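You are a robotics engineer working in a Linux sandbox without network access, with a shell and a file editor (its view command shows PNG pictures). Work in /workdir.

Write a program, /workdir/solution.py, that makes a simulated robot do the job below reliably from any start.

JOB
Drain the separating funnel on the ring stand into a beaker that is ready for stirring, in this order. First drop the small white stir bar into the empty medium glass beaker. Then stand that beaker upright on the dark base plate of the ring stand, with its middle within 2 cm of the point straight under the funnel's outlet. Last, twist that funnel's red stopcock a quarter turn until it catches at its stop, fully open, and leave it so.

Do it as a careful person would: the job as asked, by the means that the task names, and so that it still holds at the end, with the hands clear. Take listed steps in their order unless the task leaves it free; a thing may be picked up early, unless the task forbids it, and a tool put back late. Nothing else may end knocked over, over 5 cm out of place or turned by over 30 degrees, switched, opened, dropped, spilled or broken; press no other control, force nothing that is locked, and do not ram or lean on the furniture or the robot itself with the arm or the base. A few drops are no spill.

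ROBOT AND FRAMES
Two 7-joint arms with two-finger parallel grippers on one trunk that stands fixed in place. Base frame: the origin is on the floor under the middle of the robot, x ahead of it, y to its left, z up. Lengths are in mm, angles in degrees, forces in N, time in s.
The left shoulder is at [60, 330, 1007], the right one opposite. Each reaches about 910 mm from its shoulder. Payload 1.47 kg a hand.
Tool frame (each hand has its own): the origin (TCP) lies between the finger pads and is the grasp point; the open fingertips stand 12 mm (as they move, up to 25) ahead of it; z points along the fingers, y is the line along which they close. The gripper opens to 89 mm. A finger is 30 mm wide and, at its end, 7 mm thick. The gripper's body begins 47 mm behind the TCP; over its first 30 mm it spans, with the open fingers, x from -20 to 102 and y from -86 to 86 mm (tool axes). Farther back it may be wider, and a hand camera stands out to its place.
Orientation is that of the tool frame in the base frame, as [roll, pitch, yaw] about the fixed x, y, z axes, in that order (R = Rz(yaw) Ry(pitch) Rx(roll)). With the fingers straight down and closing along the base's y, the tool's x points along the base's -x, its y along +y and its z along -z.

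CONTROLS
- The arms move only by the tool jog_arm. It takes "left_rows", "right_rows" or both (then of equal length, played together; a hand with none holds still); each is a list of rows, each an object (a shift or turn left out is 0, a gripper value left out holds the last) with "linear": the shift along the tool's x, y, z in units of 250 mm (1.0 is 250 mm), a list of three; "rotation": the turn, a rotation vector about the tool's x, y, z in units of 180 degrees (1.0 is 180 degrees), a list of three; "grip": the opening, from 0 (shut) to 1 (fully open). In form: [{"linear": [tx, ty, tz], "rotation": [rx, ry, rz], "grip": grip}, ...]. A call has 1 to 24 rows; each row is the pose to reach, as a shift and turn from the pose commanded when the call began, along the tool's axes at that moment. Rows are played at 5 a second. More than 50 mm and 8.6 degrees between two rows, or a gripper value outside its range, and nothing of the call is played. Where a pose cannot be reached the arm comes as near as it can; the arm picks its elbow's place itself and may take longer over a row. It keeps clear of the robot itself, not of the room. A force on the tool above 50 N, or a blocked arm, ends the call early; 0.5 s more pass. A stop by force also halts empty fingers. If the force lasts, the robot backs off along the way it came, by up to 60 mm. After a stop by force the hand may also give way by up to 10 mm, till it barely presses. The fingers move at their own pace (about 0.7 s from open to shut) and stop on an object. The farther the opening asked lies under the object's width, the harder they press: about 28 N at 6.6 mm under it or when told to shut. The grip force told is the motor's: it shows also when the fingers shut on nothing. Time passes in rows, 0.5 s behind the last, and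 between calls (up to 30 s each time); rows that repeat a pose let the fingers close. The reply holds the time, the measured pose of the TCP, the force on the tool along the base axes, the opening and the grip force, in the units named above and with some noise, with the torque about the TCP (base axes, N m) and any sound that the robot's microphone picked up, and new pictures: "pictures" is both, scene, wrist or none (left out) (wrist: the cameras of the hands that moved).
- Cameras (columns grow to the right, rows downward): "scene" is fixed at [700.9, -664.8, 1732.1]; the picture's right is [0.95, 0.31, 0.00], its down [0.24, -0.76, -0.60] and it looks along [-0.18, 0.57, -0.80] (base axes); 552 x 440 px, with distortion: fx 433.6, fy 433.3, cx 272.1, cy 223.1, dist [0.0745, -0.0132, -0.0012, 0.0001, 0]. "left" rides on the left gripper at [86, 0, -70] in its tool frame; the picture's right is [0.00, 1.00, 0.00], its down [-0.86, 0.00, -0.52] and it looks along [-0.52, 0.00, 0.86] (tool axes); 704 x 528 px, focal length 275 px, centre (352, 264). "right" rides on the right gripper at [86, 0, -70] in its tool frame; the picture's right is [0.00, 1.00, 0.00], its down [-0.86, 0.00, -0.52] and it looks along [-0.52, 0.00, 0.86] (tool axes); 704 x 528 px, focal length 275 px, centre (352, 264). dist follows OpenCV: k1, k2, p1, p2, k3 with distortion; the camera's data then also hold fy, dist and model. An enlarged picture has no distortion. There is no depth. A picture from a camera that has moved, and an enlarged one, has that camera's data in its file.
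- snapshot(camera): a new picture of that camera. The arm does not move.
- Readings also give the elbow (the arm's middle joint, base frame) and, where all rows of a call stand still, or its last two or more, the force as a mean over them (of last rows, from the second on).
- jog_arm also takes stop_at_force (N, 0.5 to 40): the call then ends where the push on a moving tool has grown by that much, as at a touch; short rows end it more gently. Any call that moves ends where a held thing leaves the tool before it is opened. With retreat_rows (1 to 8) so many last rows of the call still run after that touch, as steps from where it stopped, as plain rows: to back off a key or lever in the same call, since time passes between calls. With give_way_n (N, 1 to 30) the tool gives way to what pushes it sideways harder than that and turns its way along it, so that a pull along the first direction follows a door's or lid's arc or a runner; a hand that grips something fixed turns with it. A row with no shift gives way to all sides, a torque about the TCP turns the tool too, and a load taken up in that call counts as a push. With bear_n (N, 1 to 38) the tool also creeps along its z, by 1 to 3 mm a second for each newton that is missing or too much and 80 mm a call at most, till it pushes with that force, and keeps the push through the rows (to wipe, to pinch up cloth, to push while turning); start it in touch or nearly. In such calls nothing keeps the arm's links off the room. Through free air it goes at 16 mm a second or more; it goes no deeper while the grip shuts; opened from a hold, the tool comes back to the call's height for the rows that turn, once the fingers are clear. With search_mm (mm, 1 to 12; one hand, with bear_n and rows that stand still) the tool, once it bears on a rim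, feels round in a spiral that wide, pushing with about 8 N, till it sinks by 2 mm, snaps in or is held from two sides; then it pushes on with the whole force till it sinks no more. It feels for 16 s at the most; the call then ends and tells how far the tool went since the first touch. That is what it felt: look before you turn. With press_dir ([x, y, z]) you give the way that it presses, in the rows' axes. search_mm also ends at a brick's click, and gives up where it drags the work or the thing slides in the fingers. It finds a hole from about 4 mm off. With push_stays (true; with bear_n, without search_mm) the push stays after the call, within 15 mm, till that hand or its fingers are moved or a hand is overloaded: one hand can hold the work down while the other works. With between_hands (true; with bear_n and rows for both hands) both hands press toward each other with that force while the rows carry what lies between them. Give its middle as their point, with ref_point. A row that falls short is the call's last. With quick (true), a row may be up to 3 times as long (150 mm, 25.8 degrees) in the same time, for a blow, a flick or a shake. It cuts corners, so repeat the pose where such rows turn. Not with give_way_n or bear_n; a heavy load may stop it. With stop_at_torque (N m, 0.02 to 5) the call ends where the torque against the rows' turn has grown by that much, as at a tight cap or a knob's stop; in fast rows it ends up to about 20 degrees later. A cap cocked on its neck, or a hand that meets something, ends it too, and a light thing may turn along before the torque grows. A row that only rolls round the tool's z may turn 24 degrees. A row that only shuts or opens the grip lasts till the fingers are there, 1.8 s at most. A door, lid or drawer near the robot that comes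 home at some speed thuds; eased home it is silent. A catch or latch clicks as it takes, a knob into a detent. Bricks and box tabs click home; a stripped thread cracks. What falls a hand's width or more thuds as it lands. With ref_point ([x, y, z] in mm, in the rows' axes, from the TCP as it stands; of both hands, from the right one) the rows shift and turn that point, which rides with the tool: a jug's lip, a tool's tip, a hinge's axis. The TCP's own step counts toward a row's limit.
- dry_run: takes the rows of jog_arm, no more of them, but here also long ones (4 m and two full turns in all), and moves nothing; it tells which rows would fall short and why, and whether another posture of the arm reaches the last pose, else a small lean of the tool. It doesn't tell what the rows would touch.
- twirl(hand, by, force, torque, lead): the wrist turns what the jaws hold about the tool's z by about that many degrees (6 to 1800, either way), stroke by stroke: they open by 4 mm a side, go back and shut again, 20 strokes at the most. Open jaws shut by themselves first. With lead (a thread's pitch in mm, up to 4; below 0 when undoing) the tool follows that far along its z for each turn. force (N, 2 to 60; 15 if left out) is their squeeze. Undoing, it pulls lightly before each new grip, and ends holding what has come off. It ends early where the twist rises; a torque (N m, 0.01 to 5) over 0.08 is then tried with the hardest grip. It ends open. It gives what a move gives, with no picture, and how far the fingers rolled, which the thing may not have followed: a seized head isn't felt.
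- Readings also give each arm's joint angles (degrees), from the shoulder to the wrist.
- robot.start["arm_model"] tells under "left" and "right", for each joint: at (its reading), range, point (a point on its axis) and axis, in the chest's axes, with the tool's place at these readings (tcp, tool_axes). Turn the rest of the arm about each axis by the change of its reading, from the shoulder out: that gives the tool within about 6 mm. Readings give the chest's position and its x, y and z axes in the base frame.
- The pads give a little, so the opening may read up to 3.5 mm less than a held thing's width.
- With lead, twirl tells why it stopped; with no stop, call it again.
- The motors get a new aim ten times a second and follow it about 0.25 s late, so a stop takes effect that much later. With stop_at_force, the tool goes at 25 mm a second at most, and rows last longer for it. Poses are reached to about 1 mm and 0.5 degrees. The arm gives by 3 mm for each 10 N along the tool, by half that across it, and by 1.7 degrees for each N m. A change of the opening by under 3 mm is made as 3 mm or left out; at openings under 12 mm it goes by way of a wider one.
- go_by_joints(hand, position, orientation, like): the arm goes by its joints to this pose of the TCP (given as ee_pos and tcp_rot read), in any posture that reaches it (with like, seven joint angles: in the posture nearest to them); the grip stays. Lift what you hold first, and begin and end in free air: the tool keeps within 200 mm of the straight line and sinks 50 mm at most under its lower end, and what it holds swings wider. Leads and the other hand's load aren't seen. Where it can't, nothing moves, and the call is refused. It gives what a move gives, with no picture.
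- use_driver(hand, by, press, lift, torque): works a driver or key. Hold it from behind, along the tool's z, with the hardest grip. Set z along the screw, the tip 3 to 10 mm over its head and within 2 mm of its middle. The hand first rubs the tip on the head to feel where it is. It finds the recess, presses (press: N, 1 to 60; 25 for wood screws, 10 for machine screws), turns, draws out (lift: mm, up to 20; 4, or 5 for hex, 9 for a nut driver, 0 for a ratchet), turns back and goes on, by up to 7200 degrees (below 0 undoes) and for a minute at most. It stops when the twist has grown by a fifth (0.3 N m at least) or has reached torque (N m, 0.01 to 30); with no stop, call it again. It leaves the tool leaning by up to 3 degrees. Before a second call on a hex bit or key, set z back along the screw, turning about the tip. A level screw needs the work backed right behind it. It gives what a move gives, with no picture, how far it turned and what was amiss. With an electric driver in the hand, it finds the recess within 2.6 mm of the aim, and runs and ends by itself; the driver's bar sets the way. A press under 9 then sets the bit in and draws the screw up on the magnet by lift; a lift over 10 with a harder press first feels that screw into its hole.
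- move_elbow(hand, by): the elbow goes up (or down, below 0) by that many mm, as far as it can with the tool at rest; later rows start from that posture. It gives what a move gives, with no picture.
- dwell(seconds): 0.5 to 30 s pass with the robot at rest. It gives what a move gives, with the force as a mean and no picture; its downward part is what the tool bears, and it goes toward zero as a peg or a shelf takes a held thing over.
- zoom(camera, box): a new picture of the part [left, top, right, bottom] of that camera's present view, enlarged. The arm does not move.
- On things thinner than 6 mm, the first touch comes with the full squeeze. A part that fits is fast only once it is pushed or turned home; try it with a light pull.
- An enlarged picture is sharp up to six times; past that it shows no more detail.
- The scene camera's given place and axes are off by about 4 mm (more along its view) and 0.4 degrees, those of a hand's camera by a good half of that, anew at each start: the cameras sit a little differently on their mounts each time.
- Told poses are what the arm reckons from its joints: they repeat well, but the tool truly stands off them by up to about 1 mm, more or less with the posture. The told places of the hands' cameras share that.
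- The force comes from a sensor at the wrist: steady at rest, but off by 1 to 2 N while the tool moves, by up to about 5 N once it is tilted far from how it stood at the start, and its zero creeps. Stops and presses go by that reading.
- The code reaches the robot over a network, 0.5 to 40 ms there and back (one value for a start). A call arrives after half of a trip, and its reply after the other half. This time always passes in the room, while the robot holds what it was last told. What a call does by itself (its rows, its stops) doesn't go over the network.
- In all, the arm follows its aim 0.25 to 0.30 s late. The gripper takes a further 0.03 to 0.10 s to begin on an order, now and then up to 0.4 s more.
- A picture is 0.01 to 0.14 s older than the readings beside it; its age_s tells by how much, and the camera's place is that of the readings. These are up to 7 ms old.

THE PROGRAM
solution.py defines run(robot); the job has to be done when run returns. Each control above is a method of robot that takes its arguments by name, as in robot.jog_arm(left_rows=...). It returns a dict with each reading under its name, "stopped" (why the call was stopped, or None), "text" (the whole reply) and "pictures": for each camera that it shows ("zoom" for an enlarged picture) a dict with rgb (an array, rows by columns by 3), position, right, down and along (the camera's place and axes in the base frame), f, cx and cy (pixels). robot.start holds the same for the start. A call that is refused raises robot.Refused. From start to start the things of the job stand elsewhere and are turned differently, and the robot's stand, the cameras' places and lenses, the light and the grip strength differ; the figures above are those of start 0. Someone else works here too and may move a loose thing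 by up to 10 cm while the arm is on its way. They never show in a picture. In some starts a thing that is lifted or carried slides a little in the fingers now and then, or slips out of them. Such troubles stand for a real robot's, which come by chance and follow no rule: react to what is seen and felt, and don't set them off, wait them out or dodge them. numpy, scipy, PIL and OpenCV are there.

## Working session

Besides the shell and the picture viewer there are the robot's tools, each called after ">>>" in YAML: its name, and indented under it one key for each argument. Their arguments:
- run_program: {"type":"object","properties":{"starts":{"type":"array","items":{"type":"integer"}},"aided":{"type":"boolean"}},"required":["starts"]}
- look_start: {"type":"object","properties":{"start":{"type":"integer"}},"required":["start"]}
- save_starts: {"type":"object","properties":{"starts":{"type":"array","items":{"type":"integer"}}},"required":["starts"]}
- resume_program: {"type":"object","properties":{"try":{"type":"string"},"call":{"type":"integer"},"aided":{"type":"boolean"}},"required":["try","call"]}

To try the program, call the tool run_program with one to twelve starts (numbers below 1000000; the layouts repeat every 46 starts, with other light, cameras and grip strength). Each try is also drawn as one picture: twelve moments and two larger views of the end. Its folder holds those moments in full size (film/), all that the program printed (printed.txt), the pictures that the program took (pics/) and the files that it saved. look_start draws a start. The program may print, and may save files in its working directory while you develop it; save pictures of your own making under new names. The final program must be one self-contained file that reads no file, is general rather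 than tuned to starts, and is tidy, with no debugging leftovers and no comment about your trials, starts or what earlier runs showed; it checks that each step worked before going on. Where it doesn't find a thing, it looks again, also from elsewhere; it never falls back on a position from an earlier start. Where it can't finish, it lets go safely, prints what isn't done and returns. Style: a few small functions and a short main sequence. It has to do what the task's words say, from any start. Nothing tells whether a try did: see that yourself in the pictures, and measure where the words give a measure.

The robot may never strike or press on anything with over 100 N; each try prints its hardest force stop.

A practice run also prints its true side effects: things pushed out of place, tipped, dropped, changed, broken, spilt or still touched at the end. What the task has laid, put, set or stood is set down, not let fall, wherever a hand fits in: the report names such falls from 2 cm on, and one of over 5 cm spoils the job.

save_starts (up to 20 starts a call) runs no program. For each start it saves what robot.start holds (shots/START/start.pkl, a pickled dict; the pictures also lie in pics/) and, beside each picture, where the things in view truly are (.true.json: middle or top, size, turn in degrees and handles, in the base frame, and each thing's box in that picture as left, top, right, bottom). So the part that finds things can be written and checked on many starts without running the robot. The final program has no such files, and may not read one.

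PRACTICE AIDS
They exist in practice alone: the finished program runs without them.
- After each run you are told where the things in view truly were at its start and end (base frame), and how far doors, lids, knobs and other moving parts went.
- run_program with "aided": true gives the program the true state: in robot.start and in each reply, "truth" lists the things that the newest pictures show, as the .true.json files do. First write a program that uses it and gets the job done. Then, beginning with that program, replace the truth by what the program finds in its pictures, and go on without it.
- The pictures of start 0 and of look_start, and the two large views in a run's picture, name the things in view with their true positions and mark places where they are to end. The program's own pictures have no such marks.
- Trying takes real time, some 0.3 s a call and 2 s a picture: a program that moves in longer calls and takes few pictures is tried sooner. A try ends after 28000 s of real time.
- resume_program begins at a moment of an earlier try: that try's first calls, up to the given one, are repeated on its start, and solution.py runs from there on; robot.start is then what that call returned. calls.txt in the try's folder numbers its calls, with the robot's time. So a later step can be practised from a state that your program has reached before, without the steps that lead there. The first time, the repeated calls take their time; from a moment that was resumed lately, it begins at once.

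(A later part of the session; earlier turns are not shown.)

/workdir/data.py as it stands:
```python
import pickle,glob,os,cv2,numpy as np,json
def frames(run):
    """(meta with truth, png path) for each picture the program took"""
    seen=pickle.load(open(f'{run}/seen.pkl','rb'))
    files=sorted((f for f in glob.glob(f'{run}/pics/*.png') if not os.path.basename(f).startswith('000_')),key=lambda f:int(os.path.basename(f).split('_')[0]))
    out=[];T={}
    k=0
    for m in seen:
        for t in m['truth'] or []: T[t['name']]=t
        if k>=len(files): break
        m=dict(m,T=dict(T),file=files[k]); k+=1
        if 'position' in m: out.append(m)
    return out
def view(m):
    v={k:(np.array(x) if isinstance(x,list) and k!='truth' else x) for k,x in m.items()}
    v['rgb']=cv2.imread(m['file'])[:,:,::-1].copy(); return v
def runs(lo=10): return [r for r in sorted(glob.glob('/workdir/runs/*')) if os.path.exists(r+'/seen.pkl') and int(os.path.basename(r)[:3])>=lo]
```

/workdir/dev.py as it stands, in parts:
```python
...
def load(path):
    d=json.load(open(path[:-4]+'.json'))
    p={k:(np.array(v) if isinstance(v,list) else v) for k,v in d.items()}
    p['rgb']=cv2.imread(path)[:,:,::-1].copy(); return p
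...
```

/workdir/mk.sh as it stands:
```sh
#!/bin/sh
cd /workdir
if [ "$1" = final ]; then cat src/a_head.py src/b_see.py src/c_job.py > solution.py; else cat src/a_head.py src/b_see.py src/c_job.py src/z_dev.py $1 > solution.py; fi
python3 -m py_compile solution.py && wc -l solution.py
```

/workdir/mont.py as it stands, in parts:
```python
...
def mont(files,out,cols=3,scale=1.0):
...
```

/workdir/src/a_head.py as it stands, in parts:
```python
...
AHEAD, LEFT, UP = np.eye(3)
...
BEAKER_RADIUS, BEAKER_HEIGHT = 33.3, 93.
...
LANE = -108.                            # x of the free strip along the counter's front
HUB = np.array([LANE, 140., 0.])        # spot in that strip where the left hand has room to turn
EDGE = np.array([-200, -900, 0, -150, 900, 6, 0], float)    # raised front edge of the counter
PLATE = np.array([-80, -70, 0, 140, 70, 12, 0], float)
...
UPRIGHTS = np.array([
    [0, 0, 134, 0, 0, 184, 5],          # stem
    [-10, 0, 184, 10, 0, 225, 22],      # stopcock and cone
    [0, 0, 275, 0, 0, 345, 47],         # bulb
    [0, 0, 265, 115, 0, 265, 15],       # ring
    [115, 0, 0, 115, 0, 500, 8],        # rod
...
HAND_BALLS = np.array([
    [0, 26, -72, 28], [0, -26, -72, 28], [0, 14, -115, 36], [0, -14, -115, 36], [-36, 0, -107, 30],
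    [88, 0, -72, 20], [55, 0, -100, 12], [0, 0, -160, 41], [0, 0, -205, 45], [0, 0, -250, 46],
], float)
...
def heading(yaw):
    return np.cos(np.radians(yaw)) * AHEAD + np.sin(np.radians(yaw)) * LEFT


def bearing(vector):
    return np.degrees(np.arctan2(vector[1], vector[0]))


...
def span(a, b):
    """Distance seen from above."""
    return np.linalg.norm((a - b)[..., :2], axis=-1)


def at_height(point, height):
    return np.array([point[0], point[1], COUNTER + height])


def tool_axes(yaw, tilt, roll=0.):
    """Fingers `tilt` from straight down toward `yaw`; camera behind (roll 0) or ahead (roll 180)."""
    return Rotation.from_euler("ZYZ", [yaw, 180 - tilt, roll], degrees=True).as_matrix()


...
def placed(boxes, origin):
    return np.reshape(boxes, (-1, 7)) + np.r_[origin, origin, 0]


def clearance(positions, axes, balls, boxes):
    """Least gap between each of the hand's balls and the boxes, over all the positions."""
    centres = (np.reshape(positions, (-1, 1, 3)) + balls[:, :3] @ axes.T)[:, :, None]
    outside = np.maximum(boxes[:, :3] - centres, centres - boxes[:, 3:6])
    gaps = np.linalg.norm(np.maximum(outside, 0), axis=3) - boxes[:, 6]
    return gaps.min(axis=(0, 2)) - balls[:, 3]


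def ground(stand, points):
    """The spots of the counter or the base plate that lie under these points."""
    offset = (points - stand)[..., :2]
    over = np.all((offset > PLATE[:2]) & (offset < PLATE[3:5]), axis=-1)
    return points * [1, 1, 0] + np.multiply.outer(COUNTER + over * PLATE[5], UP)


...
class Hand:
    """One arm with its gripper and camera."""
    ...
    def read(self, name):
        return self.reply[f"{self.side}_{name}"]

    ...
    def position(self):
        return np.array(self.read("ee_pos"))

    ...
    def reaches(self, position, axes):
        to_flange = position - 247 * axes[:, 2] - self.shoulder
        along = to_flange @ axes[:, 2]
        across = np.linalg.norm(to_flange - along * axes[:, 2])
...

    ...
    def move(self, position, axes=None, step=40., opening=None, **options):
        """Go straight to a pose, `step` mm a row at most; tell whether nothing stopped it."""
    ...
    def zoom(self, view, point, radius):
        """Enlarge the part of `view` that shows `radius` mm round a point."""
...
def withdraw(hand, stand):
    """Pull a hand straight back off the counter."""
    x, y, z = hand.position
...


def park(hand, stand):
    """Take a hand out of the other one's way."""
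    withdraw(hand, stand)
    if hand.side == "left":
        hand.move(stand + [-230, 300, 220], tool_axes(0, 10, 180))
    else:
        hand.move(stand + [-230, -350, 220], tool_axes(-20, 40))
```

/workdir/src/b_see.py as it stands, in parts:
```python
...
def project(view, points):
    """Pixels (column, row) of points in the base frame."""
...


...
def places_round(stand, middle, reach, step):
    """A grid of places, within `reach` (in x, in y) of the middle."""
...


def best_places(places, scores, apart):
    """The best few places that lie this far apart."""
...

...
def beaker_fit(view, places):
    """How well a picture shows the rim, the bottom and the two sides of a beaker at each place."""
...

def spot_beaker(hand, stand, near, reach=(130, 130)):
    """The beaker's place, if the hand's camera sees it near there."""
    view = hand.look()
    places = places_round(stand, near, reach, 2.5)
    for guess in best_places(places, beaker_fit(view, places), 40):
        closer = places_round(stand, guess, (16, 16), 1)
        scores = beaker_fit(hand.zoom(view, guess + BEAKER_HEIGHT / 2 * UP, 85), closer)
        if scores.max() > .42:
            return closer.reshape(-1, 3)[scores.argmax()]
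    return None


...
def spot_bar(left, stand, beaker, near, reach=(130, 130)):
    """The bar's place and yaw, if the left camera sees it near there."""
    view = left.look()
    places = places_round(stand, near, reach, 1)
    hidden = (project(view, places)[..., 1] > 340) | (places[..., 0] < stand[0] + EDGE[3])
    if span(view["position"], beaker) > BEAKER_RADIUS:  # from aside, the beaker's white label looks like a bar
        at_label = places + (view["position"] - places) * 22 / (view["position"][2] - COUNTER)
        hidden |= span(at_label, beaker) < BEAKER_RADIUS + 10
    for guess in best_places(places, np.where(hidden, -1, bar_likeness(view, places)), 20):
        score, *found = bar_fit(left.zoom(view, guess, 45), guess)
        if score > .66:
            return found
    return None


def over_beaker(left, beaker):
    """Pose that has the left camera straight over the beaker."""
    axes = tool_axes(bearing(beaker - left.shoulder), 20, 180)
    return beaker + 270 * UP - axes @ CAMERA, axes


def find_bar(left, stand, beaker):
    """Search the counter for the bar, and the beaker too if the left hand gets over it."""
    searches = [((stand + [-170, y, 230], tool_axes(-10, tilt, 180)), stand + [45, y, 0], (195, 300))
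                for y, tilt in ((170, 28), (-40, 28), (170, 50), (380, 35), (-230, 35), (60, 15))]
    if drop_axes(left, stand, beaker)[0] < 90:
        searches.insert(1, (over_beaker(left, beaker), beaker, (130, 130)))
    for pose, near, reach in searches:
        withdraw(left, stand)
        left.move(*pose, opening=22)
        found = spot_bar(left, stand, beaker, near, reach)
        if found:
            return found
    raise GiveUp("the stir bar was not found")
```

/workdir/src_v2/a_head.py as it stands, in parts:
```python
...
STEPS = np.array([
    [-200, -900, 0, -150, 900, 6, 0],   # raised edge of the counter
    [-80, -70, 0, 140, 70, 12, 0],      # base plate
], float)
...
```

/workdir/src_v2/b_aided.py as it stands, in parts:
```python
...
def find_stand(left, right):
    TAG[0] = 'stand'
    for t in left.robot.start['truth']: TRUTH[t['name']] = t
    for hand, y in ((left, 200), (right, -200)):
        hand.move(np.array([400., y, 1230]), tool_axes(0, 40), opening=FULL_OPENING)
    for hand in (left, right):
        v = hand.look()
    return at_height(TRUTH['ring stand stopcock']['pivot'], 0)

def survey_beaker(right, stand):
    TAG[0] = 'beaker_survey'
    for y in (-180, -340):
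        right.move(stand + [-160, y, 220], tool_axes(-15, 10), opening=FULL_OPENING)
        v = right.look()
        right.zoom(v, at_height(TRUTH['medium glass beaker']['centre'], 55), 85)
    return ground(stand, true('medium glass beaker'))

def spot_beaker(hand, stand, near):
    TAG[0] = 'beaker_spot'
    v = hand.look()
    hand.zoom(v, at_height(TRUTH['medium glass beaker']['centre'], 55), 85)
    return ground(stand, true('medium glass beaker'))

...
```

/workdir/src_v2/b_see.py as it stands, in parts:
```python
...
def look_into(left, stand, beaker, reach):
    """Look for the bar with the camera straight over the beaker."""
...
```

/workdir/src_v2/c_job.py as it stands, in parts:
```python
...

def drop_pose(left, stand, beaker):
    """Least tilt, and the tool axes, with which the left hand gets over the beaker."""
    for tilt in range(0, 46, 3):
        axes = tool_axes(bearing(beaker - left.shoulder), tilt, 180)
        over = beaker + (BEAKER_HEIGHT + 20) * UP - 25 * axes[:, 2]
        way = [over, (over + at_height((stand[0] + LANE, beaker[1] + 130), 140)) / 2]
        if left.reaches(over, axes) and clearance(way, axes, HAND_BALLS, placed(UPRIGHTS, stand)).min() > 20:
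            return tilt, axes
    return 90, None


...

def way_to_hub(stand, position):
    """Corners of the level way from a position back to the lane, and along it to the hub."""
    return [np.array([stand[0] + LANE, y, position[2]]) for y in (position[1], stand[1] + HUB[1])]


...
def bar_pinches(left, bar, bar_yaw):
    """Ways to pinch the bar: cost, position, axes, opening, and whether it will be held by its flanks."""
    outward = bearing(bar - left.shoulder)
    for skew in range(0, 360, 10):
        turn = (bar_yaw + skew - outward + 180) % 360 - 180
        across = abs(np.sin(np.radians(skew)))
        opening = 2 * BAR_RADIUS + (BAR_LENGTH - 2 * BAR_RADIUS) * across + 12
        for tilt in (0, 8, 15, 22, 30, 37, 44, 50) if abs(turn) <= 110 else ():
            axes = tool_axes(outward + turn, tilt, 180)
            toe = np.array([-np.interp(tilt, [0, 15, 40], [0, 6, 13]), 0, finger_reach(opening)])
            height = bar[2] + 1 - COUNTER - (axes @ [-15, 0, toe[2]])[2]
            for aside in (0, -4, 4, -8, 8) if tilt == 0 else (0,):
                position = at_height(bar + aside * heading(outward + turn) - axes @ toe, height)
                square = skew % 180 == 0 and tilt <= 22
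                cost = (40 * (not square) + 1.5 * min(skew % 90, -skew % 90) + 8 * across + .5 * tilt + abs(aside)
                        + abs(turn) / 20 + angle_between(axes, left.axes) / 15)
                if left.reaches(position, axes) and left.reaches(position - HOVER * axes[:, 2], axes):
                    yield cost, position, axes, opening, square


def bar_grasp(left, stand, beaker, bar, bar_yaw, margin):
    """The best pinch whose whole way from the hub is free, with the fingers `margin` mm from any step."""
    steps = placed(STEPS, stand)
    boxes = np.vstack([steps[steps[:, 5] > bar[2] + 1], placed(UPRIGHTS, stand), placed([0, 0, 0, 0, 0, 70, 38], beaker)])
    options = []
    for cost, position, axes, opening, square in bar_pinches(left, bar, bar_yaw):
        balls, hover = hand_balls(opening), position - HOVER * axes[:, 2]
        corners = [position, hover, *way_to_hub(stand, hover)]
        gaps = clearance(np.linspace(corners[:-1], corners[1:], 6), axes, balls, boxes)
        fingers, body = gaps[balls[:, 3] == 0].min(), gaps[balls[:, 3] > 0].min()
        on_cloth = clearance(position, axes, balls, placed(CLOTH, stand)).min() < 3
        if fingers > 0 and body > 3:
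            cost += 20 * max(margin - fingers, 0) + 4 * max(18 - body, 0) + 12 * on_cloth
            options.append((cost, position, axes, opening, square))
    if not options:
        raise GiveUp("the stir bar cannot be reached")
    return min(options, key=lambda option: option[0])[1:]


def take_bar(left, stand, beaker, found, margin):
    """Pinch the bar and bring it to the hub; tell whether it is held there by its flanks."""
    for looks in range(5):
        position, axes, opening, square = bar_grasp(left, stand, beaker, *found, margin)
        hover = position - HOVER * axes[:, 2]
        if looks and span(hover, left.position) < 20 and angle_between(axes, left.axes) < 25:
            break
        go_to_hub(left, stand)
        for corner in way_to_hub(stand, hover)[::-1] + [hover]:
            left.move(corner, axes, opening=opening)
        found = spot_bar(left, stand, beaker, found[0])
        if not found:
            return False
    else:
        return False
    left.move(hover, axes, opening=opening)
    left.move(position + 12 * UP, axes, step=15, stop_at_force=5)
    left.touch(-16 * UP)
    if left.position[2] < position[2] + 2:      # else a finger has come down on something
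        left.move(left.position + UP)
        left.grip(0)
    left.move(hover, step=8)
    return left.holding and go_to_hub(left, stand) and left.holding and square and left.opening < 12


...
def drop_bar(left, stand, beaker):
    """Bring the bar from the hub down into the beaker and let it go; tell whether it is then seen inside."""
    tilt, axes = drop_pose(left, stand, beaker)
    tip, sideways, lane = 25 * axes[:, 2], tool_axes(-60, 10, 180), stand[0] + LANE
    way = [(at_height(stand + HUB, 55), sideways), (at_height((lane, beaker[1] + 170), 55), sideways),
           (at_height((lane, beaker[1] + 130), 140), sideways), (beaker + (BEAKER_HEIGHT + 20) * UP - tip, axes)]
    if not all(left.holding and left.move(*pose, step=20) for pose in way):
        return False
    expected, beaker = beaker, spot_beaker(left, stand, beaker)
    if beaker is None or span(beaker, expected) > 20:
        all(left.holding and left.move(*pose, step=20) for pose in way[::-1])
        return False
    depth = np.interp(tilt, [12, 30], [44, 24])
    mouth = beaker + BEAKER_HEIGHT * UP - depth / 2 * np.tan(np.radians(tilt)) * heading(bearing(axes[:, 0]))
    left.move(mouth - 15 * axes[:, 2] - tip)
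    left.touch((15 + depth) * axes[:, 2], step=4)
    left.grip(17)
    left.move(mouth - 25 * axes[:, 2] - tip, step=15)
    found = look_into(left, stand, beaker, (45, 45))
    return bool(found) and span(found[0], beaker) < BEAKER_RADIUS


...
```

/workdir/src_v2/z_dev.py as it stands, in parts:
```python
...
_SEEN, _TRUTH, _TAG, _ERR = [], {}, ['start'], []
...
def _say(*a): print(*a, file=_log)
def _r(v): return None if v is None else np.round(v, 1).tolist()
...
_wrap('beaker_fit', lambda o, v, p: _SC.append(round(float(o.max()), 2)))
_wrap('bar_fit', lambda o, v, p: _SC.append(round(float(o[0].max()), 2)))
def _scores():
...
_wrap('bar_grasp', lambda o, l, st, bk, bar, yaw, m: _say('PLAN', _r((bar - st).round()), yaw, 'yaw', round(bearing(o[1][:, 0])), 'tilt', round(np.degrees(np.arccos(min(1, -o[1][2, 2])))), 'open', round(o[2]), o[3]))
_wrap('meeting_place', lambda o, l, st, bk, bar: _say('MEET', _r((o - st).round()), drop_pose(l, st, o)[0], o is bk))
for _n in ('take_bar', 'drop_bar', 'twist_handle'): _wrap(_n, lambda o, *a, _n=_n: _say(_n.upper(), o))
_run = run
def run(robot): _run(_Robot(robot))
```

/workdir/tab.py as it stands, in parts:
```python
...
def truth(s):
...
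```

```bash
cd /workdir && cat > /tmp/t_k.py <<'EOF'
import sys,time; sys.path.insert(0,'/workdir')
from data import *
src=open('/workdir/src/a_head.py').read()+open('/workdir/src/b_see.py').read()
for a in sys.argv[1:]:
    o,n=a.split('=>'); assert o in src,o; src=src.replace(o,n)
exec(src)
Z=[];F=[];W=[];E=[]
for r in runs(10):
  for m in frames(r):
    T=m['T']
    if 'medium glass beaker' not in T or 'ring stand stopcock' not in T: continue
    stand=at_height(T['ring stand stopcock']['pivot'],0); c=ground(stand,np.array(T['medium glass beaker']['centre']))
    if m['tag'] in('spot_beaker','beaker_spot','beaker_survey'):
        v=view(m)
        if 'zoom' in m['file']:
            u=project(v,c+45*UP)
            if not(150<u[0]<550 and 100<u[1]<430): continue
            pl=places_round(stand,c,(50,50),1.5); s=beaker_fit(v,pl); d=span(pl,c)
            Z.append(round(float(s[d<8].max()),2)); F.append(round(float(s[d>22].max()),2)); E.append(d.flat[s.argmax()])
        else:
            pl=places_round(stand,c,(130,130),2.5); s=beaker_fit(v,pl); d=span(pl,c)
            W.append((round(float(s[d<8].max()),2),round(float(s[d>30].max()),2)))
W=np.array(W)
print(sys.argv[1:],len(Z),'zoom true',sorted(Z)[:5],np.median(Z),'false',sorted(F)[-3:],'err',np.round(max(E),1),'| wide true',np.sort(W[:,0])[:3],'false',np.sort(W[:,1])[-3:],'margin',np.sort(W[:,0]-W[:,1])[:3].round(2))
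EOF
(python3 /tmp/t_k.py; python3 /tmp/t_k.py "max(.6 * view=>max(.9 * view") & (python3 /tmp/t_k.py "1.5 * np.median=>.7 * np.median";  python3 /tmp/t_k.py "1.5 * np.median=>.7 * np.median" "None, .7 * blur=>None, 1. * blur"); wait
```

```text
[] 109 zoom true [0.32, 0.39, 0.39, 0.4, 0.4] 0.66 false [0.45, 0.47, 0.49] err 8.1 | wide true [0.33 0.33 0.34] false [0.44 0.47 0.49] margin [0.06 0.09 0.1 ]
['1.5 * np.median=>.7 * np.median'] 109 zoom true [0.35, 0.43, 0.43, 0.44, 0.45] 0.69 false [0.46, 0.49, 0.51] err 8.1 | wide true [0.34 0.34 0.38] false [0.48 0.49 0.5 ] margin [0.06 0.07 0.1 ]
['max(.6 * view=>max(.9 * view'] 109 zoom true [0.26, 0.32, 0.34, 0.36, 0.36] 0.63 false [0.4, 0.43, 0.46] err 8.1 | wide true [0.31 0.33 0.34] false [0.43 0.45 0.46] margin [0.06 0.07 0.08]
['1.5 * np.median=>.7 * np.median', 'None, .7 * blur=>None, 1. * blur'] 109 zoom true [0.36, 0.4, 0.41, 0.41, 0.44] 0.69 false [0.46, 0.46, 0.49] err 8.1 | wide true [0.32 0.35 0.39] false [0.47 0.48 0.48] margin [0.04 0.08 0.08]
```

```bash
cd /workdir && cat > /tmp/t_k2.py <<'EOF'
import sys,time; sys.path.insert(0,'/workdir')
from data import *
from mont import mont
exec(open('/workdir/src/a_head.py').read()+open('/workdir/src/b_see.py').read())
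Z=[]
for r in runs(10):
  for m in frames(r):
    T=m['T']
    if 'medium glass beaker' not in T or 'ring stand stopcock' not in T: continue
    stand=at_height(T['ring stand stopcock']['pivot'],0); c=ground(stand,np.array(T['medium glass beaker']['centre']))
    if m['tag'] in('spot_beaker','beaker_spot','beaker_survey') and 'zoom' in m['file']:
            v=view(m); u=project(v,c+45*UP)
            if not(150<u[0]<550 and 100<u[1]<430): continue
            pl=places_round(stand,c,(50,50),1); s=beaker_fit(v,pl); d=span(pl,c); P=pl.reshape(-1,3)
            Z.append((round(float(s[d<8].max()),2),round(float(s[d>22].max()),2),(P[np.where(d<8,s,0).argmax()]-c),(P[np.where(d>22,s,0).argmax()]-c),(c-stand).round(),m['file'][14:],m,c))
Z.sort(key=lambda z:z[0]); out=[]
for z in Z[:8]:
    print(*z[:6]); v=view(z[6]); im=v['rgb'][:,:,::-1].copy()
    for h,r in((1,33.3),(93,35.6)):
        for a in range(0,360,12): cv2.circle(im,tuple(map(int,project(v,z[7]+z[2]+h*UP+r*heading(a)))),2,(0,0,255),-1)
    out.append(im)
mont(out,'/tmp/m.png',4,.55)
print()
for z in sorted(Z,key=lambda z:-z[1])[:4]: print(*z[:6])
EOF
python3 /tmp/t_k2.py
```

```text
0.32 0.23 [-1. -2.  0.] [31. -5.  0.] [-111. -130.    0.] 010_start40/pics/249_zoom.png
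0.39 0.16 [ 0. -3.  0.] [-16.  45.   0.] [ -64. -291.    0.] 010_start40/pics/049_zoom.png
0.39 0.22 [1. 0. 0.] [ 44. -20.   0.] [ -64. -291.    0.] 010_start40/pics/062_zoom.png
0.4 0.18 [-2.  2.  0.] [23.  0.  0.] [-108. -128.    0.] 010_start11/pics/174_zoom.png
0.4 0.28 [ 0. -3.  0.] [24. -4.  0.] [-108. -159.    0.] 010_start36/pics/161_zoom.png
0.4 0.34 [-4.  1.  0.] [35.  4.  0.] [-107. -130.    0.] 010_start8/pics/173_zoom.png
0.44 0.17 [-7.  3.  0.] [ 50. -16.   0.] [ -33. -205.    0.] 010_start8/pics/058_zoom.png
0.46 0.18 [-2.  2.  0.] [ 41. -50.   0.] [ -83. -244.    0.] 010_start11/pics/049_zoom.png

0.63 0.51 [2. 0. 0.] [29.  7.  0.] [-108. -130.    0.] 011_start16/pics/153_zoom.png
0.62 0.47 [-3. -1.  0.] [22. -3.  0.] [-104. -131.    0.] 011_start44/pics/197_zoom.png
0.67 0.46 [1. 3. 0.] [22. -1.  0.] [ -34. -156.    0.] 010_start11/pics/031_zoom.png
0.58 0.44 [1. 2. 0.] [28.  8.  0.] [-110. -129.    0.] 011_start3/pics/114_zoom.png
```

View /tmp/m.png

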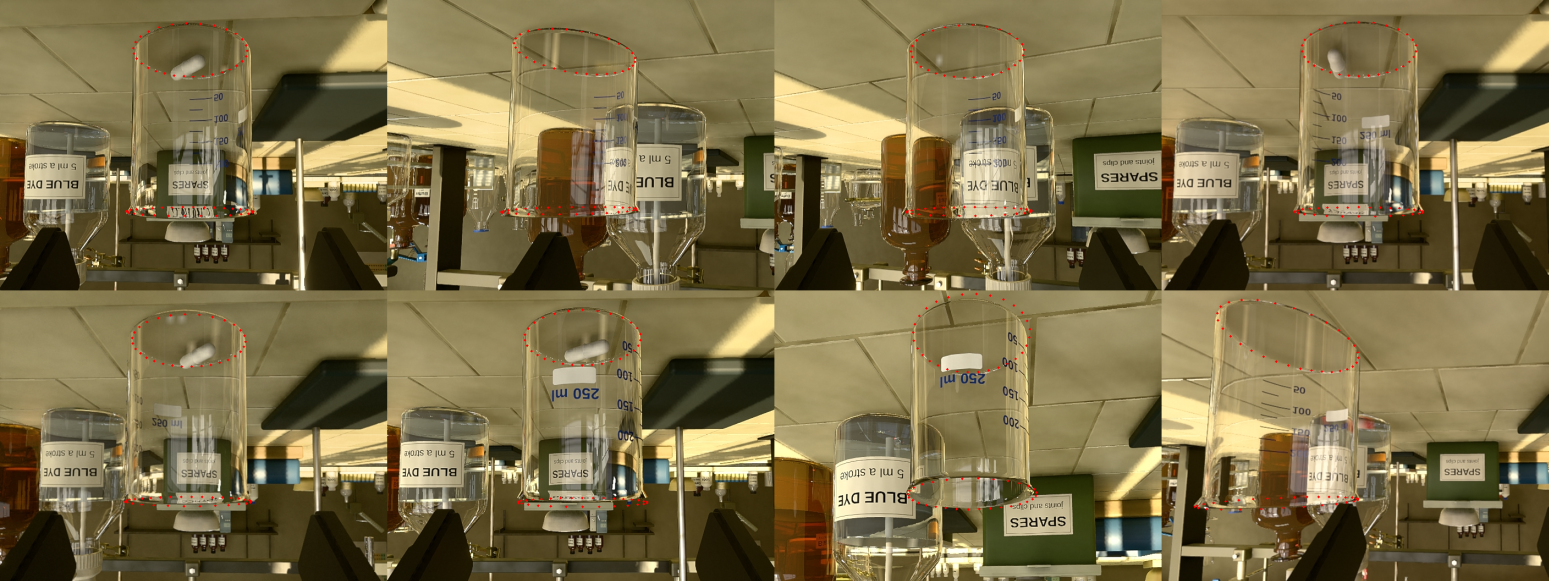

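```bash
cd /workdir && python3 - <<'EOF'
p='src/b_see.py'; s=open(p).read()
s=s.replace("* 22 / (view","* 26 / (view").replace("if score > .66:","if score > .68:")
s=s.replace("drop_axes(left, stand, beaker)[0] < 90","drop_tilt(left, stand, beaker) < 90")
s=s.replace("1.5 * np.median","np.median")
open(p,'w').write(s)
p='src/c_job.py'; s=open(p).read()
i=s.index("def drop_pose"); j=s.index("def way_to_hub")
s=s[:i]+'''def drop_tilt(left, stand, beaker):
    """Least tilt with which the left hand gets over the beaker; 90 if it doesn't."""
    def free(position, axes):
        way = [position, (position + at_height((stand[0] + LANE, beaker[1] + 130), 140)) / 2]
        return left.reaches(position, axes) and clearance(way, axes, HAND_BALLS, placed(UPRIGHTS, stand)).min() > 20
    for tilt in range(0, 31, 3):
        axes = tool_axes(bearing(beaker - left.shoulder), tilt, 180)
        if free(beaker + (BEAKER_HEIGHT + 20) * UP - 25 * axes[:, 2], axes) and free(*over_beaker(left, beaker)):
            return tilt
    return 90


def meeting_place(left, stand, beaker, bar):
    """Where the beaker should wait for the bar: where it is, or in the lane right of the base plate."""
    def cost(place):
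        crowded = 2 * max(125 - span(place, bar), 0) + 2 * max(place[1] - stand[1] + 120, 0)
        return max(drop_tilt(left, stand, place), 15) + crowded + 9 * (place is not beaker)
    return min([beaker] + [stand + [LANE, y, 0] for y in range(-130, -400, -30)], key=cost)


'''+s[j:]
s=s.replace('''    tilt, axes = drop_pose(left, stand, beaker)
    tip, sideways''','''    tilt = drop_tilt(left, stand, beaker)
    if tilt == 90:
        return False
    axes = tool_axes(bearing(beaker - left.shoulder), tilt, 180)
    tip, sideways''')
s=s.replace('''    found = look_into(left, stand, beaker, (45, 45))
''','''    left.move(*over_beaker(left, beaker))
    found = spot_bar(left, stand, beaker, beaker, (45, 45))
''')
s=s.replace("steps = placed(STEPS, stand)","steps = placed([EDGE, PLATE], stand)")
s=s.replace("* across + 12\n","* across + 12.5\n")
s=s.replace("position[2] + 2:      #","position[2] + 2.5:    #")
open(p,'w').write(s)
p='src/z_dev.py'; s=open(p).read()
s=s.replace("drop_pose(l, st, o)[0]","drop_tilt(l, st, o)")
s=s.replace("round(float(o[0].max()), 2)","round(float(o[0]), 2)")
open(p,'w').write(s)
EOF
cat > /tmp/t_m.py <<'EOF'
import sys,time,pickle; sys.path.insert(0,'/workdir')
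from tab import truth
exec(open('/workdir/src/a_head.py').read()+open('/workdir/src/b_see.py').read()+open('/workdir/src/c_job.py').read())
class R: pass
for s in range(46):
    r=R(); r.start=pickle.load(open(f'/workdir/shots/{s}/start.pkl','rb')); T=truth(s); L=Hand(r,'left')
    L.reply=dict(L.reply,left_tcp_rot=Rotation.from_matrix(tool_axes(-10,28,180)).as_euler('xyz',degrees=True))
    st=at_height(T['ring stand stopcock']['pivot'],0); bk=ground(st,np.array(T['medium glass beaker']['centre'])); bar=ground(st,np.array(T['magnetic stir bar']['centre']))
    m=meeting_place(L,st,bk,bar); m2=meeting_place(L,st,m,st+HUB)
    g=bar_grasp(L,st,m,bar,T['magnetic stir bar']['yaw'],4)
    print(s,st[:2].astype(int),'bar',(bar-st)[:2].astype(int),'meet',(m-st)[:2].astype(int),'=' if m is bk else '',drop_tilt(L,st,m),'' if m2 is m else ('again',(m2-st)[1]),'' if g[3] else 'askew')
EOF
python3 /tmp/t_m.py | tr -s ' ' | paste - - | column -t -s$'\t'
```

```text
bash: column: command not found
```

```bash
cd /workdir && python3 /tmp/t_m.py | tr -s ' ' | paste - - 
```

```text
0 [740 -30] bar [-137 77] meet [-108 -130] 21 askew	1 [690 20] bar [-63 189] meet [ -24 -172] = 24 
2 [690 20] bar [-106 187] meet [ -78 -234] = 24 	3 [740 20] bar [-22 98] meet [-108 -130] 15 
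4 [740 70] bar [ 69 105] meet [-108 -130] 9 	5 [740 70] bar [-118 114] meet [-108 -130] 9 
6 [790 20] bar [-133 59] meet [-108 -130] 21 	7 [740 20] bar [-124 98] meet [-108 -130] 15 
8 [790 20] bar [-139 345] meet [-108 -130] 21 askew	9 [740 20] bar [-122 176] meet [-108 -130] 15 
10 [740 20] bar [-72 182] meet [ -96 -136] = 18 	11 [790 20] bar [106 163] meet [-108 -130] 21 askew
12 [740 70] bar [-36 137] meet [-108 -130] 9 	13 [740 70] bar [-131 198] meet [-108 -130] 9 askew
14 [740 20] bar [-120 98] meet [-108 -130] 15 	15 [690 20] bar [-124 49] meet [-108 -130] 6 
16 [740 20] bar [138 99] meet [-108 -130] 15 askew	17 [790 70] bar [107 143] meet [-108 -130] 18 askew
18 [740 20] bar [-29 103] meet [-108 -130] 15 	19 [740 20] bar [-83 186] meet [-108 -130] 15 
20 [740 70] bar [-62 158] meet [-109 -197] = 18 	21 [740 20] bar [ 10 155] meet [-108 -130] 15 
22 [790 20] bar [-129 324] meet [-108 -130] 21 	23 [740 -30] bar [-44 175] meet [-108 -130] 21 
24 [740 20] bar [ 78 184] meet [-108 -130] 15 	25 [740 -30] bar [-87 102] meet [-108 -130] 21 
26 [740 70] bar [141 134] meet [-113 -146] = 9 askew	27 [740 20] bar [ 69 113] meet [-108 -130] 15 askew
28 [740 20] bar [-134 341] meet [-108 -130] 15 askew	29 [740 70] bar [-133 319] meet [-113 -198] = 15 
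30 [690 -30] bar [-115 82] meet [-108 -130] 15 	31 [740 20] bar [-109 -86] meet [-108 -220] 27 ('again', np.float64(-130.0)) askew
32 [740 -30] bar [-44 133] meet [-108 -130] 21 	33 [740 20] bar [-116 163] meet [-108 -130] 15 
34 [690 20] bar [-134 179] meet [ -91 -223] = 21 askew	35 [690 20] bar [ 45 136] meet [-108 -130] 6 
36 [790 20] bar [-134 -27] meet [-108 -160] 27 askew	37 [790 -30] bar [-119 -4] meet [ -68 -182] = 90 askew
38 [740 20] bar [-111 38] meet [-108 -130] 15 	39 [790 70] bar [-120 17] meet [-108 -130] 18 askew
40 [740 -30] bar [-138 128] meet [-108 -130] 21 askew	41 [740 20] bar [104 179] meet [-108 -130] 15 askew
42 [690 70] bar [ 67 100] meet [-108 -130] 3 	43 [740 70] bar [ 59 158] meet [-108 -130] 9 askew
44 [690 20] bar [-136 151] meet [-108 -130] 6 	45 [690 20] bar [125 158] meet [ -99 -132] = 9 
```

```bash
cd /workdir && sed -i 's/for tilt in range(0, 31, 3):/for tilt in range(0, 43, 3):/' src/c_job.py && cat > /tmp/t_m2.py <<'EOF'
exec(open('/tmp/t_m.py').read().split('for s in range')[0])
r=R(); r.start=pickle.load(open(f'/workdir/shots/37/start.pkl','rb')); L=Hand(r,'left'); print(L.shoulder)
for st in ([790,-30,900],[790,20,900],[740,-30,900],[690,70,900],[690,-30,900]):
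    st=np.array(st,float); print(st,[(y,drop_tilt(L,st,st+[LANE,y,0])) for y in (-90,-100,-110,-120,-130,-145,-160,-190,-220,-250)])
EOF
python3 /tmp/t_m2.py
```

```text
[  60.   330.2 1006.9]
[790. -30. 900.] [(-90, 24), (-100, 24), (-110, 27), (-120, 27), (-130, 90), (-145, 90), (-160, 90), (-190, 90), (-220, 90), (-250, 90)]
[790.  20. 900.] [(-90, 18), (-100, 18), (-110, 21), (-120, 21), (-130, 21), (-145, 24), (-160, 27), (-190, 90), (-220, 90), (-250, 90)]
[740. -30. 900.] [(-90, 15), (-100, 18), (-110, 18), (-120, 18), (-130, 21), (-145, 24), (-160, 24), (-190, 90), (-220, 90), (-250, 90)]
[690.  70. 900.] [(-90, 3), (-100, 0), (-110, 0), (-120, 0), (-130, 3), (-145, 3), (-160, 6), (-190, 9), (-220, 12), (-250, 15)]
[690. -30. 900.] [(-90, 9), (-100, 9), (-110, 12), (-120, 12), (-130, 15), (-145, 15), (-160, 18), (-190, 21), (-220, 27), (-250, 90)]
```

```bash
cd /workdir && python3 - <<'EOF'
p='src/b_see.py'; s=open(p).read()
s=s.replace('''def over_beaker(left, beaker):
    """Pose that has the left camera straight over the beaker."""
    axes = tool_axes(bearing(beaker - left.shoulder), 20, 180)
''','''def over_beaker(left, beaker, tilt):
    """Pose that has the left camera straight over the beaker."""
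    axes = tool_axes(bearing(beaker - left.shoulder), max(tilt, 20), 180)
''')
s=s.replace('''    if drop_tilt(left, stand, beaker) < 90:
        searches.insert(1, (over_beaker(left, beaker), beaker, (130, 130)))
''','''    tilt = drop_tilt(left, stand, beaker)
    if tilt < 90:
        searches.insert(1, (over_beaker(left, beaker, tilt), beaker, (130, 130)))
''')
open(p,'w').write(s)
p='src/c_job.py'; s=open(p).read()
s=s.replace("range(0, 43, 3)","range(0, 34, 3)").replace("over_beaker(left, beaker)","over_beaker(left, beaker, tilt)")
open(p,'w').write(s)
p='src/z_dev.py'; s=open(p).read()
s=s.replace('''_run = run''','''_WIDE = []
_look = Hand.look
def look(self):
    v = _look(self); _WIDE[:] = [v]; return v
Hand.look = look
_spot = spot_beaker
def spot_beaker(hand, stand, near, reach=(130, 130)):
    o = _spot(hand, stand, near, reach)
    if o is not None and _FALSE:
        view = _WIDE[0]; places = places_round(stand, near, reach, 2.5); _TAG.append('false_beaker')
        guess = next(best_places(places, np.where(span(places, o) < 70, 0, beaker_fit(view, places)), 40))
        beaker_fit(hand.zoom(view, guess + BEAKER_HEIGHT / 2 * UP, 85), places_round(stand, guess, (16, 16), 1))
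        _TAG.pop(); _say('   FALSE', _r((guess - o).round()), _scores()[1:])
    return o
_FALSE = True
_run = run''')
open(p,'w').write(s)
EOF
python3 /tmp/t_m2.py; python3 /tmp/t_m.py | grep -E "again|90 |^3[0-9]"; ./mk.sh
```

```text
[  60.   330.2 1006.9]
[790. -30. 900.] [(-90, 24), (-100, 24), (-110, 27), (-120, 27), (-130, 27), (-145, 30), (-160, 33), (-190, 90), (-220, 90), (-250, 90)]
[790.  20. 900.] [(-90, 18), (-100, 18), (-110, 21), (-120, 21), (-130, 21), (-145, 24), (-160, 27), (-190, 30), (-220, 33), (-250, 90)]
[740. -30. 900.] [(-90, 15), (-100, 18), (-110, 18), (-120, 18), (-130, 21), (-145, 24), (-160, 24), (-190, 30), (-220, 33), (-250, 90)]
[690.  70. 900.] [(-90, 3), (-100, 0), (-110, 0), (-120, 0), (-130, 3), (-145, 3), (-160, 6), (-190, 9), (-220, 12), (-250, 15)]
[690. -30. 900.] [(-90, 9), (-100, 9), (-110, 12), (-120, 12), (-130, 15), (-145, 15), (-160, 18), (-190, 21), (-220, 27), (-250, 30)]
1 [690  20] bar [-63 189] meet [ -24 -172] = 24  
2 [690  20] bar [-106  187] meet [ -78 -234] = 24  
6 [790  20] bar [-133   59] meet [-108 -130]  21  
8 [790  20] bar [-139  345] meet [-110 -204] = 30  askew
11 [790  20] bar [106 163] meet [-108 -130]  21  askew
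15 [690  20] bar [-124   49] meet [-108 -130]  6  
17 [790  70] bar [107 143] meet [-108 -130]  18  askew
22 [790  20] bar [-129  324] meet [-108 -130]  21  
30 [690 -30] bar [-115   82] meet [-108 -130]  15  
31 [740  20] bar [-109  -86] meet [-108 -220]  27 ('again', np.float64(-130.0)) askew
32 [740 -30] bar [-44 133] meet [-108 -130]  21  
33 [740  20] bar [-116  163] meet [-108 -130]  15  
34 [690  20] bar [-134  179] meet [ -91 -223] = 21  askew
35 [690  20] bar [ 45 136] meet [-108 -130]  6  
36 [790  20] bar [-134  -27] meet [-108 -160]  27  askew
37 [790 -30] bar [-119   -4] meet [-108 -130]  27  askew
38 [740  20] bar [-111   38] meet [-108 -130]  15  
39 [790  70] bar [-120   17] meet [-108 -130]  18  askew
42 [690  70] bar [ 67 100] meet [-108 -130]  3  
44 [690  20] bar [-136  151] meet [-108 -130]  6  
45 [690  20] bar [125 158] meet [ -99 -132] = 9  
859 solution.py
```

```bash
cd /workdir && python3 - <<'EOF'
p='src/b_see.py'; s=open(p).read()
s=s.replace('''    for pose, near, reach in searches:
        withdraw(left, stand)
        left.move(*pose, opening=22)
''','''    for (position, axes), near, reach in searches:
        withdraw(left, stand)
        left.move(np.array([stand[0] - 230, *position[1:]]), axes, opening=22)
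        left.move(position)
''')
open(p,'w').write(s)
p='src/a_head.py'; s=open(p).read()
s=s.replace("[-230, -350, 220]","[-230, -420, 220]")
open(p,'w').write(s)
EOF
./mk.sh
```

```text
860 solution.py
```

>>> run_program:
  starts: [31,44,37,26,13,1]
  aided: true

```text
start 31: the program ran to its end; ended at 210 s after 247 calls; force stops 0; side effects: none; picture: runs/012_start31/film.png
truly, at the start (base frame, mm): magnetic stir bar middle [631.0, -66.0, 904.0], turned 53.0 degrees; medium glass beaker middle [777.0, -136.0, 947.0], turned -101.0 degrees; ring stand base top [740.0, 20.0, 912.0], turned -90.0 degrees; ring stand stopcock middle [734.0, 20.0, 1084.0], turned to 0.0 degrees (shut 0.0, open 90.0)
truly, at the end (base frame, mm): magnetic stir bar middle [627.0, 163.0, 904.0], turned 79.0 degrees; medium glass beaker middle [681.0, -247.0, 947.0], turned -111.0 degrees; ring stand base top [740.0, 20.0, 912.0], turned -90.0 degrees; ring stand stopcock middle [734.0, 20.0, 1084.0], turned to 0.0 degrees (shut 0.0, open 90.0); separating funnel middle [740.0, 20.0, 1161.0], turned 0.0 degrees; dispenser head middle [789.0, -280.0, 1022.0], turned -90.0 degrees; dispenser piston middle [830.0, -280.0, 1166.0], slid to -0.0 (shut 0.0, open 30.0); dye bottle middle [830.0, -280.0, 992.0], turned -90.0 degrees; ring stand middle [770.0, 20.0, 1150.0], turned -90.0 degrees; glass cloth middle [752.0, 348.0, 901.0], its own corners [[621.0, 465.0, 903.0], [633.0, 226.0, 901.0], [875.0, 236.0, 902.0], [863.0, 475.0, 901.0]], 100% lying open; cork ring top [700.0, -580.0, 918.0], turned -90.0 degrees; amber reagent bottle middle [914.0, -436.0, 1000.0], turned 110.0 degrees
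truly, parts that move: ring stand stopcock turns from 0 (shut) to 90 (open) degrees: 0 at the start, 0 to 0 on the way, 0 at the end; dispenser piston slides from 0 (shut) to 30 (open) mm: -0 at the start, -0 to -0 on the way, -0 at the end
Not done (the beaker could not be gripped): the stir bar is not in the beaker; the beaker is not under the outlet; the stopcock is not open.

start 44: the program ran to its end; ended at 203 s after 188 calls; force stops 0; side effects: none; picture: runs/012_start44/film.png
truly, at the start (base frame, mm): magnetic stir bar middle [554.0, 171.0, 904.0], turned -121.0 degrees; medium glass beaker middle [585.0, -288.0, 947.0], turned -27.0 degrees; ring stand base top [690.0, 20.0, 912.0], turned -90.0 degrees; ring stand stopcock middle [684.0, 20.0, 1084.0], turned to 0.0 degrees (shut 0.0, open 90.0); separating funnel middle [690.0, 20.0, 1161.0], turned 0.0 degrees
truly, at the end (base frame, mm): medium glass beaker middle [585.0, -110.0, 947.0], turned -10.0 degrees; ring stand base top [690.0, 20.0, 912.0], turned -90.0 degrees; ring stand stopcock middle [684.0, 20.0, 1084.0], turned to 0.0 degrees (shut 0.0, open 90.0); separating funnel middle [690.0, 20.0, 1161.0], turned 0.0 degrees; ring stand middle [720.0, 20.0, 1150.0], turned -90.0 degrees; cork ring top [650.0, -580.0, 918.0], turned -90.0 degrees; dispenser head middle [739.0, -280.0, 1022.0], turned -90.0 degrees; dispenser piston middle [780.0, -280.0, 1166.0], slid to -0.0 (shut 0.0, open 30.0); dye bottle middle [780.0, -280.0, 992.0], turned -90.0 degrees; glass cloth middle [702.0, 348.0, 901.0], its own corners [[571.0, 465.0, 903.0], [583.0, 226.0, 901.0], [825.0, 236.0, 902.0], [813.0, 475.0, 901.0]], 100% lying open; glass stopper middle [864.0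, -436.0, 1099.0], turned 110.0 degrees; amber reagent bottle middle [864.0, -436.0, 1000.0], turned 110.0 degrees
truly, parts that move: ring stand stopcock turns from 0 (shut) to 90 (open) degrees: 0 at the start, 0 to 0 on the way, 0 at the end; dispenser piston slides from 0 (shut) to 30 (open) mm: -0 at the start, -0 to -0 on the way, -0 at the end
Not done (the stir bar was not found): the stir bar is not in the beaker; the beaker is not under the outlet; the stopcock is not open.

start 37: the program ran to its end; ended at 224 s after 181 calls; force stops 0; side effects: none; picture: runs/012_start37/film.png
truly, at the start (base frame, mm): magnetic stir bar middle [671.0, -34.0, 904.0], turned 57.0 degrees; medium glass beaker middle [722.0, -212.0, 947.0], turned -93.0 degrees; ring stand base top [790.0, -30.0, 912.0], turned -90.0 degrees; ring stand stopcock middle [784.0, -30.0, 1084.0], turned to 0.0 degrees (shut 0.0, open 90.0)
truly, at the end (base frame, mm): magnetic stir bar middle [795.0, -34.0, 920.0], turned 148.0 degrees; medium glass beaker middle [790.0, -30.0, 959.0], turned -80.0 degrees; ring stand base top [790.0, -30.0, 912.0], turned -90.0 degrees; ring stand stopcock middle [784.0, -30.0, 1085.0], turned to 90.0 degrees (shut 0.0, open 90.0); separating funnel middle [790.0, -30.0, 1163.0], turned 0.0 degrees; ring stand middle [820.0, -30.0, 1150.0], turned -90.0 degrees; glass cloth middle [802.0, 298.0, 901.0], its own corners [[671.0, 415.0, 903.0], [683.0, 176.0, 901.0], [925.0, 186.0, 902.0], [913.0, 425.0, 901.0]], 100% lying open; dispenser head middle [839.0, -330.0, 1022.0], turned -90.0 degrees; dispenser piston middle [880.0, -330.0, 1166.0], slid to -0.0 (shut 0.0, open 30.0); dye bottle middle [880.0, -330.0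, 992.0], turned -90.0 degrees
truly, parts that move: ring stand stopcock turns from 0 (shut) to 90 (open) degrees: 0 at the start, 0 to 90 on the way, 90 at the end; dispenser piston slides from 0 (shut) to 30 (open) mm: -0 at the start, -0 to -0 on the way, -0 at the end

start 26: the program ran to its end; ended at 218 s after 179 calls; force stops 0; side effects: none; picture: runs/012_start26/film.png
truly, at the start (base frame, mm): magnetic stir bar middle [881.0, 204.0, 904.0], turned 45.0 degrees; medium glass beaker middle [627.0, -76.0, 947.0], turned 87.0 degrees; ring stand base top [740.0, 70.0, 912.0], turned -90.0 degrees; ring stand stopcock middle [734.0, 70.0, 1084.0], turned to 0.0 degrees (shut 0.0, open 90.0); separating funnel middle [740.0, 70.0, 1161.0], turned 0.0 degrees
truly, at the end (base frame, mm): magnetic stir bar middle [740.0, 78.0, 920.0], turned 180.0 degrees; medium glass beaker middle [737.0, 69.0, 959.0], turned 93.0 degrees; ring stand base top [740.0, 70.0, 912.0], turned -90.0 degrees; ring stand stopcock middle [734.0, 70.0, 1085.0], turned to 90.0 degrees (shut 0.0, open 90.0); separating funnel middle [740.0, 70.0, 1163.0], turned 0.0 degrees; ring stand middle [770.0, 70.0, 1150.0], turned -90.0 degrees; glass cloth middle [752.0, 398.0, 901.0], its own corners [[621.0, 515.0, 903.0], [633.0, 276.0, 901.0], [875.0, 286.0, 902.0], [863.0, 525.0, 901.0]], 100% lying open; dispenser head middle [790.0, -230.0, 1022.0], turned -90.0 degrees; dispenser piston middle [830.0, -230.0, 1166.0], slid to -0.0 (shut 0.0, open 30.0); dye bottle middle [830.0, -230.0, 992.0], turned -90.0 degrees
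truly, parts that move: ring stand stopcock turns from 0 (shut) to 90 (open) degrees: 0 at the start, 0 to 90 on the way, 90 at the end; dispenser piston slides from 0 (shut) to 30 (open) mm: -0 at the start, -0 to -0 on the way, -0 at the end

start 13: the program ran to its end; ended at 224 s after 180 calls; force stops 0; side effects: none; picture: runs/012_start13/film.png
truly, at the start (base frame, mm): magnetic stir bar middle [609.0, 268.0, 904.0], turned -68.0 degrees; medium glass beaker middle [742.0, -74.0, 947.0], turned 146.0 degrees; ring stand base top [740.0, 70.0, 912.0], turned -90.0 degrees; ring stand stopcock middle [734.0, 70.0, 1084.0], turned to 0.0 degrees (shut 0.0, open 90.0); separating funnel middle [740.0, 70.0, 1161.0], turned 0.0 degrees
truly, at the end (base frame, mm): magnetic stir bar middle [740.0, 72.0, 920.0], turned -30.0 degrees; medium glass beaker middle [740.0, 71.0, 959.0], turned 157.0 degrees; ring stand base top [740.0, 70.0, 912.0], turned -90.0 degrees; ring stand stopcock middle [734.0, 70.0, 1085.0], turned to 90.0 degrees (shut 0.0, open 90.0); separating funnel middle [740.0, 70.0, 1163.0], turned 0.0 degrees; ring stand middle [770.0, 70.0, 1150.0], turned -90.0 degrees; glass cloth middle [752.0, 398.0, 901.0], its own corners [[621.0, 515.0, 903.0], [633.0, 276.0, 901.0], [875.0, 286.0, 902.0], [863.0, 525.0, 901.0]], 100% lying open; dispenser head middle [790.0, -230.0, 1022.0], turned -90.0 degrees; dispenser piston middle [830.0, -230.0, 1166.0], slid to -0.0 (shut 0.0, open 30.0); dye bottle middle [830.0, -230.0, 992.0], turned -90.0 degrees
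truly, parts that move: ring stand stopcock turns from 0 (shut) to 90 (open) degrees: 0 at the start, 0 to 90 on the way, 90 at the end; dispenser piston slides from 0 (shut) to 30 (open) mm: -0 at the start, -0 to -0 on the way, -0 at the end

start 1: the program ran to its end; ended at 145 s after 121 calls; force stops 0; side effects: none; picture: runs/012_start1/film.png
truly, at the start (base frame, mm): magnetic stir bar middle [627.0, 209.0, 904.0], turned 135.0 degrees; medium glass beaker middle [666.0, -152.0, 947.0], turned -60.0 degrees; ring stand base top [690.0, 20.0, 912.0], turned -90.0 degrees; ring stand stopcock middle [684.0, 20.0, 1084.0], turned to 0.0 degrees (shut 0.0, open 90.0); separating funnel middle [690.0, 20.0, 1161.0], turned 0.0 degrees; ring stand middle [720.0, 20.0, 1150.0], turned -90.0 degrees; dispenser piston middle [780.0, -280.0, 1166.0], slid to -0.0 (shut 0.0, open 30.0)
truly, at the end (base frame, mm): magnetic stir bar middle [689.0, 18.0, 920.0], turned 151.0 degrees; medium glass beaker middle [689.0, 19.0, 959.0], turned -47.0 degrees; ring stand base top [690.0, 20.0, 912.0], turned -90.0 degrees; ring stand stopcock middle [684.0, 20.0, 1085.0], turned to 90.0 degrees (shut 0.0, open 90.0); separating funnel middle [690.0, 20.0, 1163.0], turned 0.0 degrees; ring stand middle [720.0, 20.0, 1150.0], turned -90.0 degrees; glass cloth middle [702.0, 348.0, 901.0], its own corners [[571.0, 465.0, 903.0], [583.0, 226.0, 901.0], [825.0, 236.0, 902.0], [813.0, 475.0, 901.0]], 100% lying open; dispenser head middle [739.0, -280.0, 1022.0], turned -90.0 degrees; dispenser piston middle [780.0, -280.0, 1166.0], slid to -0.0 (shut 0.0, open 30.0); dye bottle middle [780.0, -280.0, 992.0], turned -90.0 degrees
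truly, parts that move: ring stand stopcock turns from 0 (shut) to 90 (open) degrees: 0 at the start, 0 to 90 on the way, 90 at the end; dispenser piston slides from 0 (shut) to 30 (open) mm: -0 at the start, -0 to -0 on the way, -0 at the end
```

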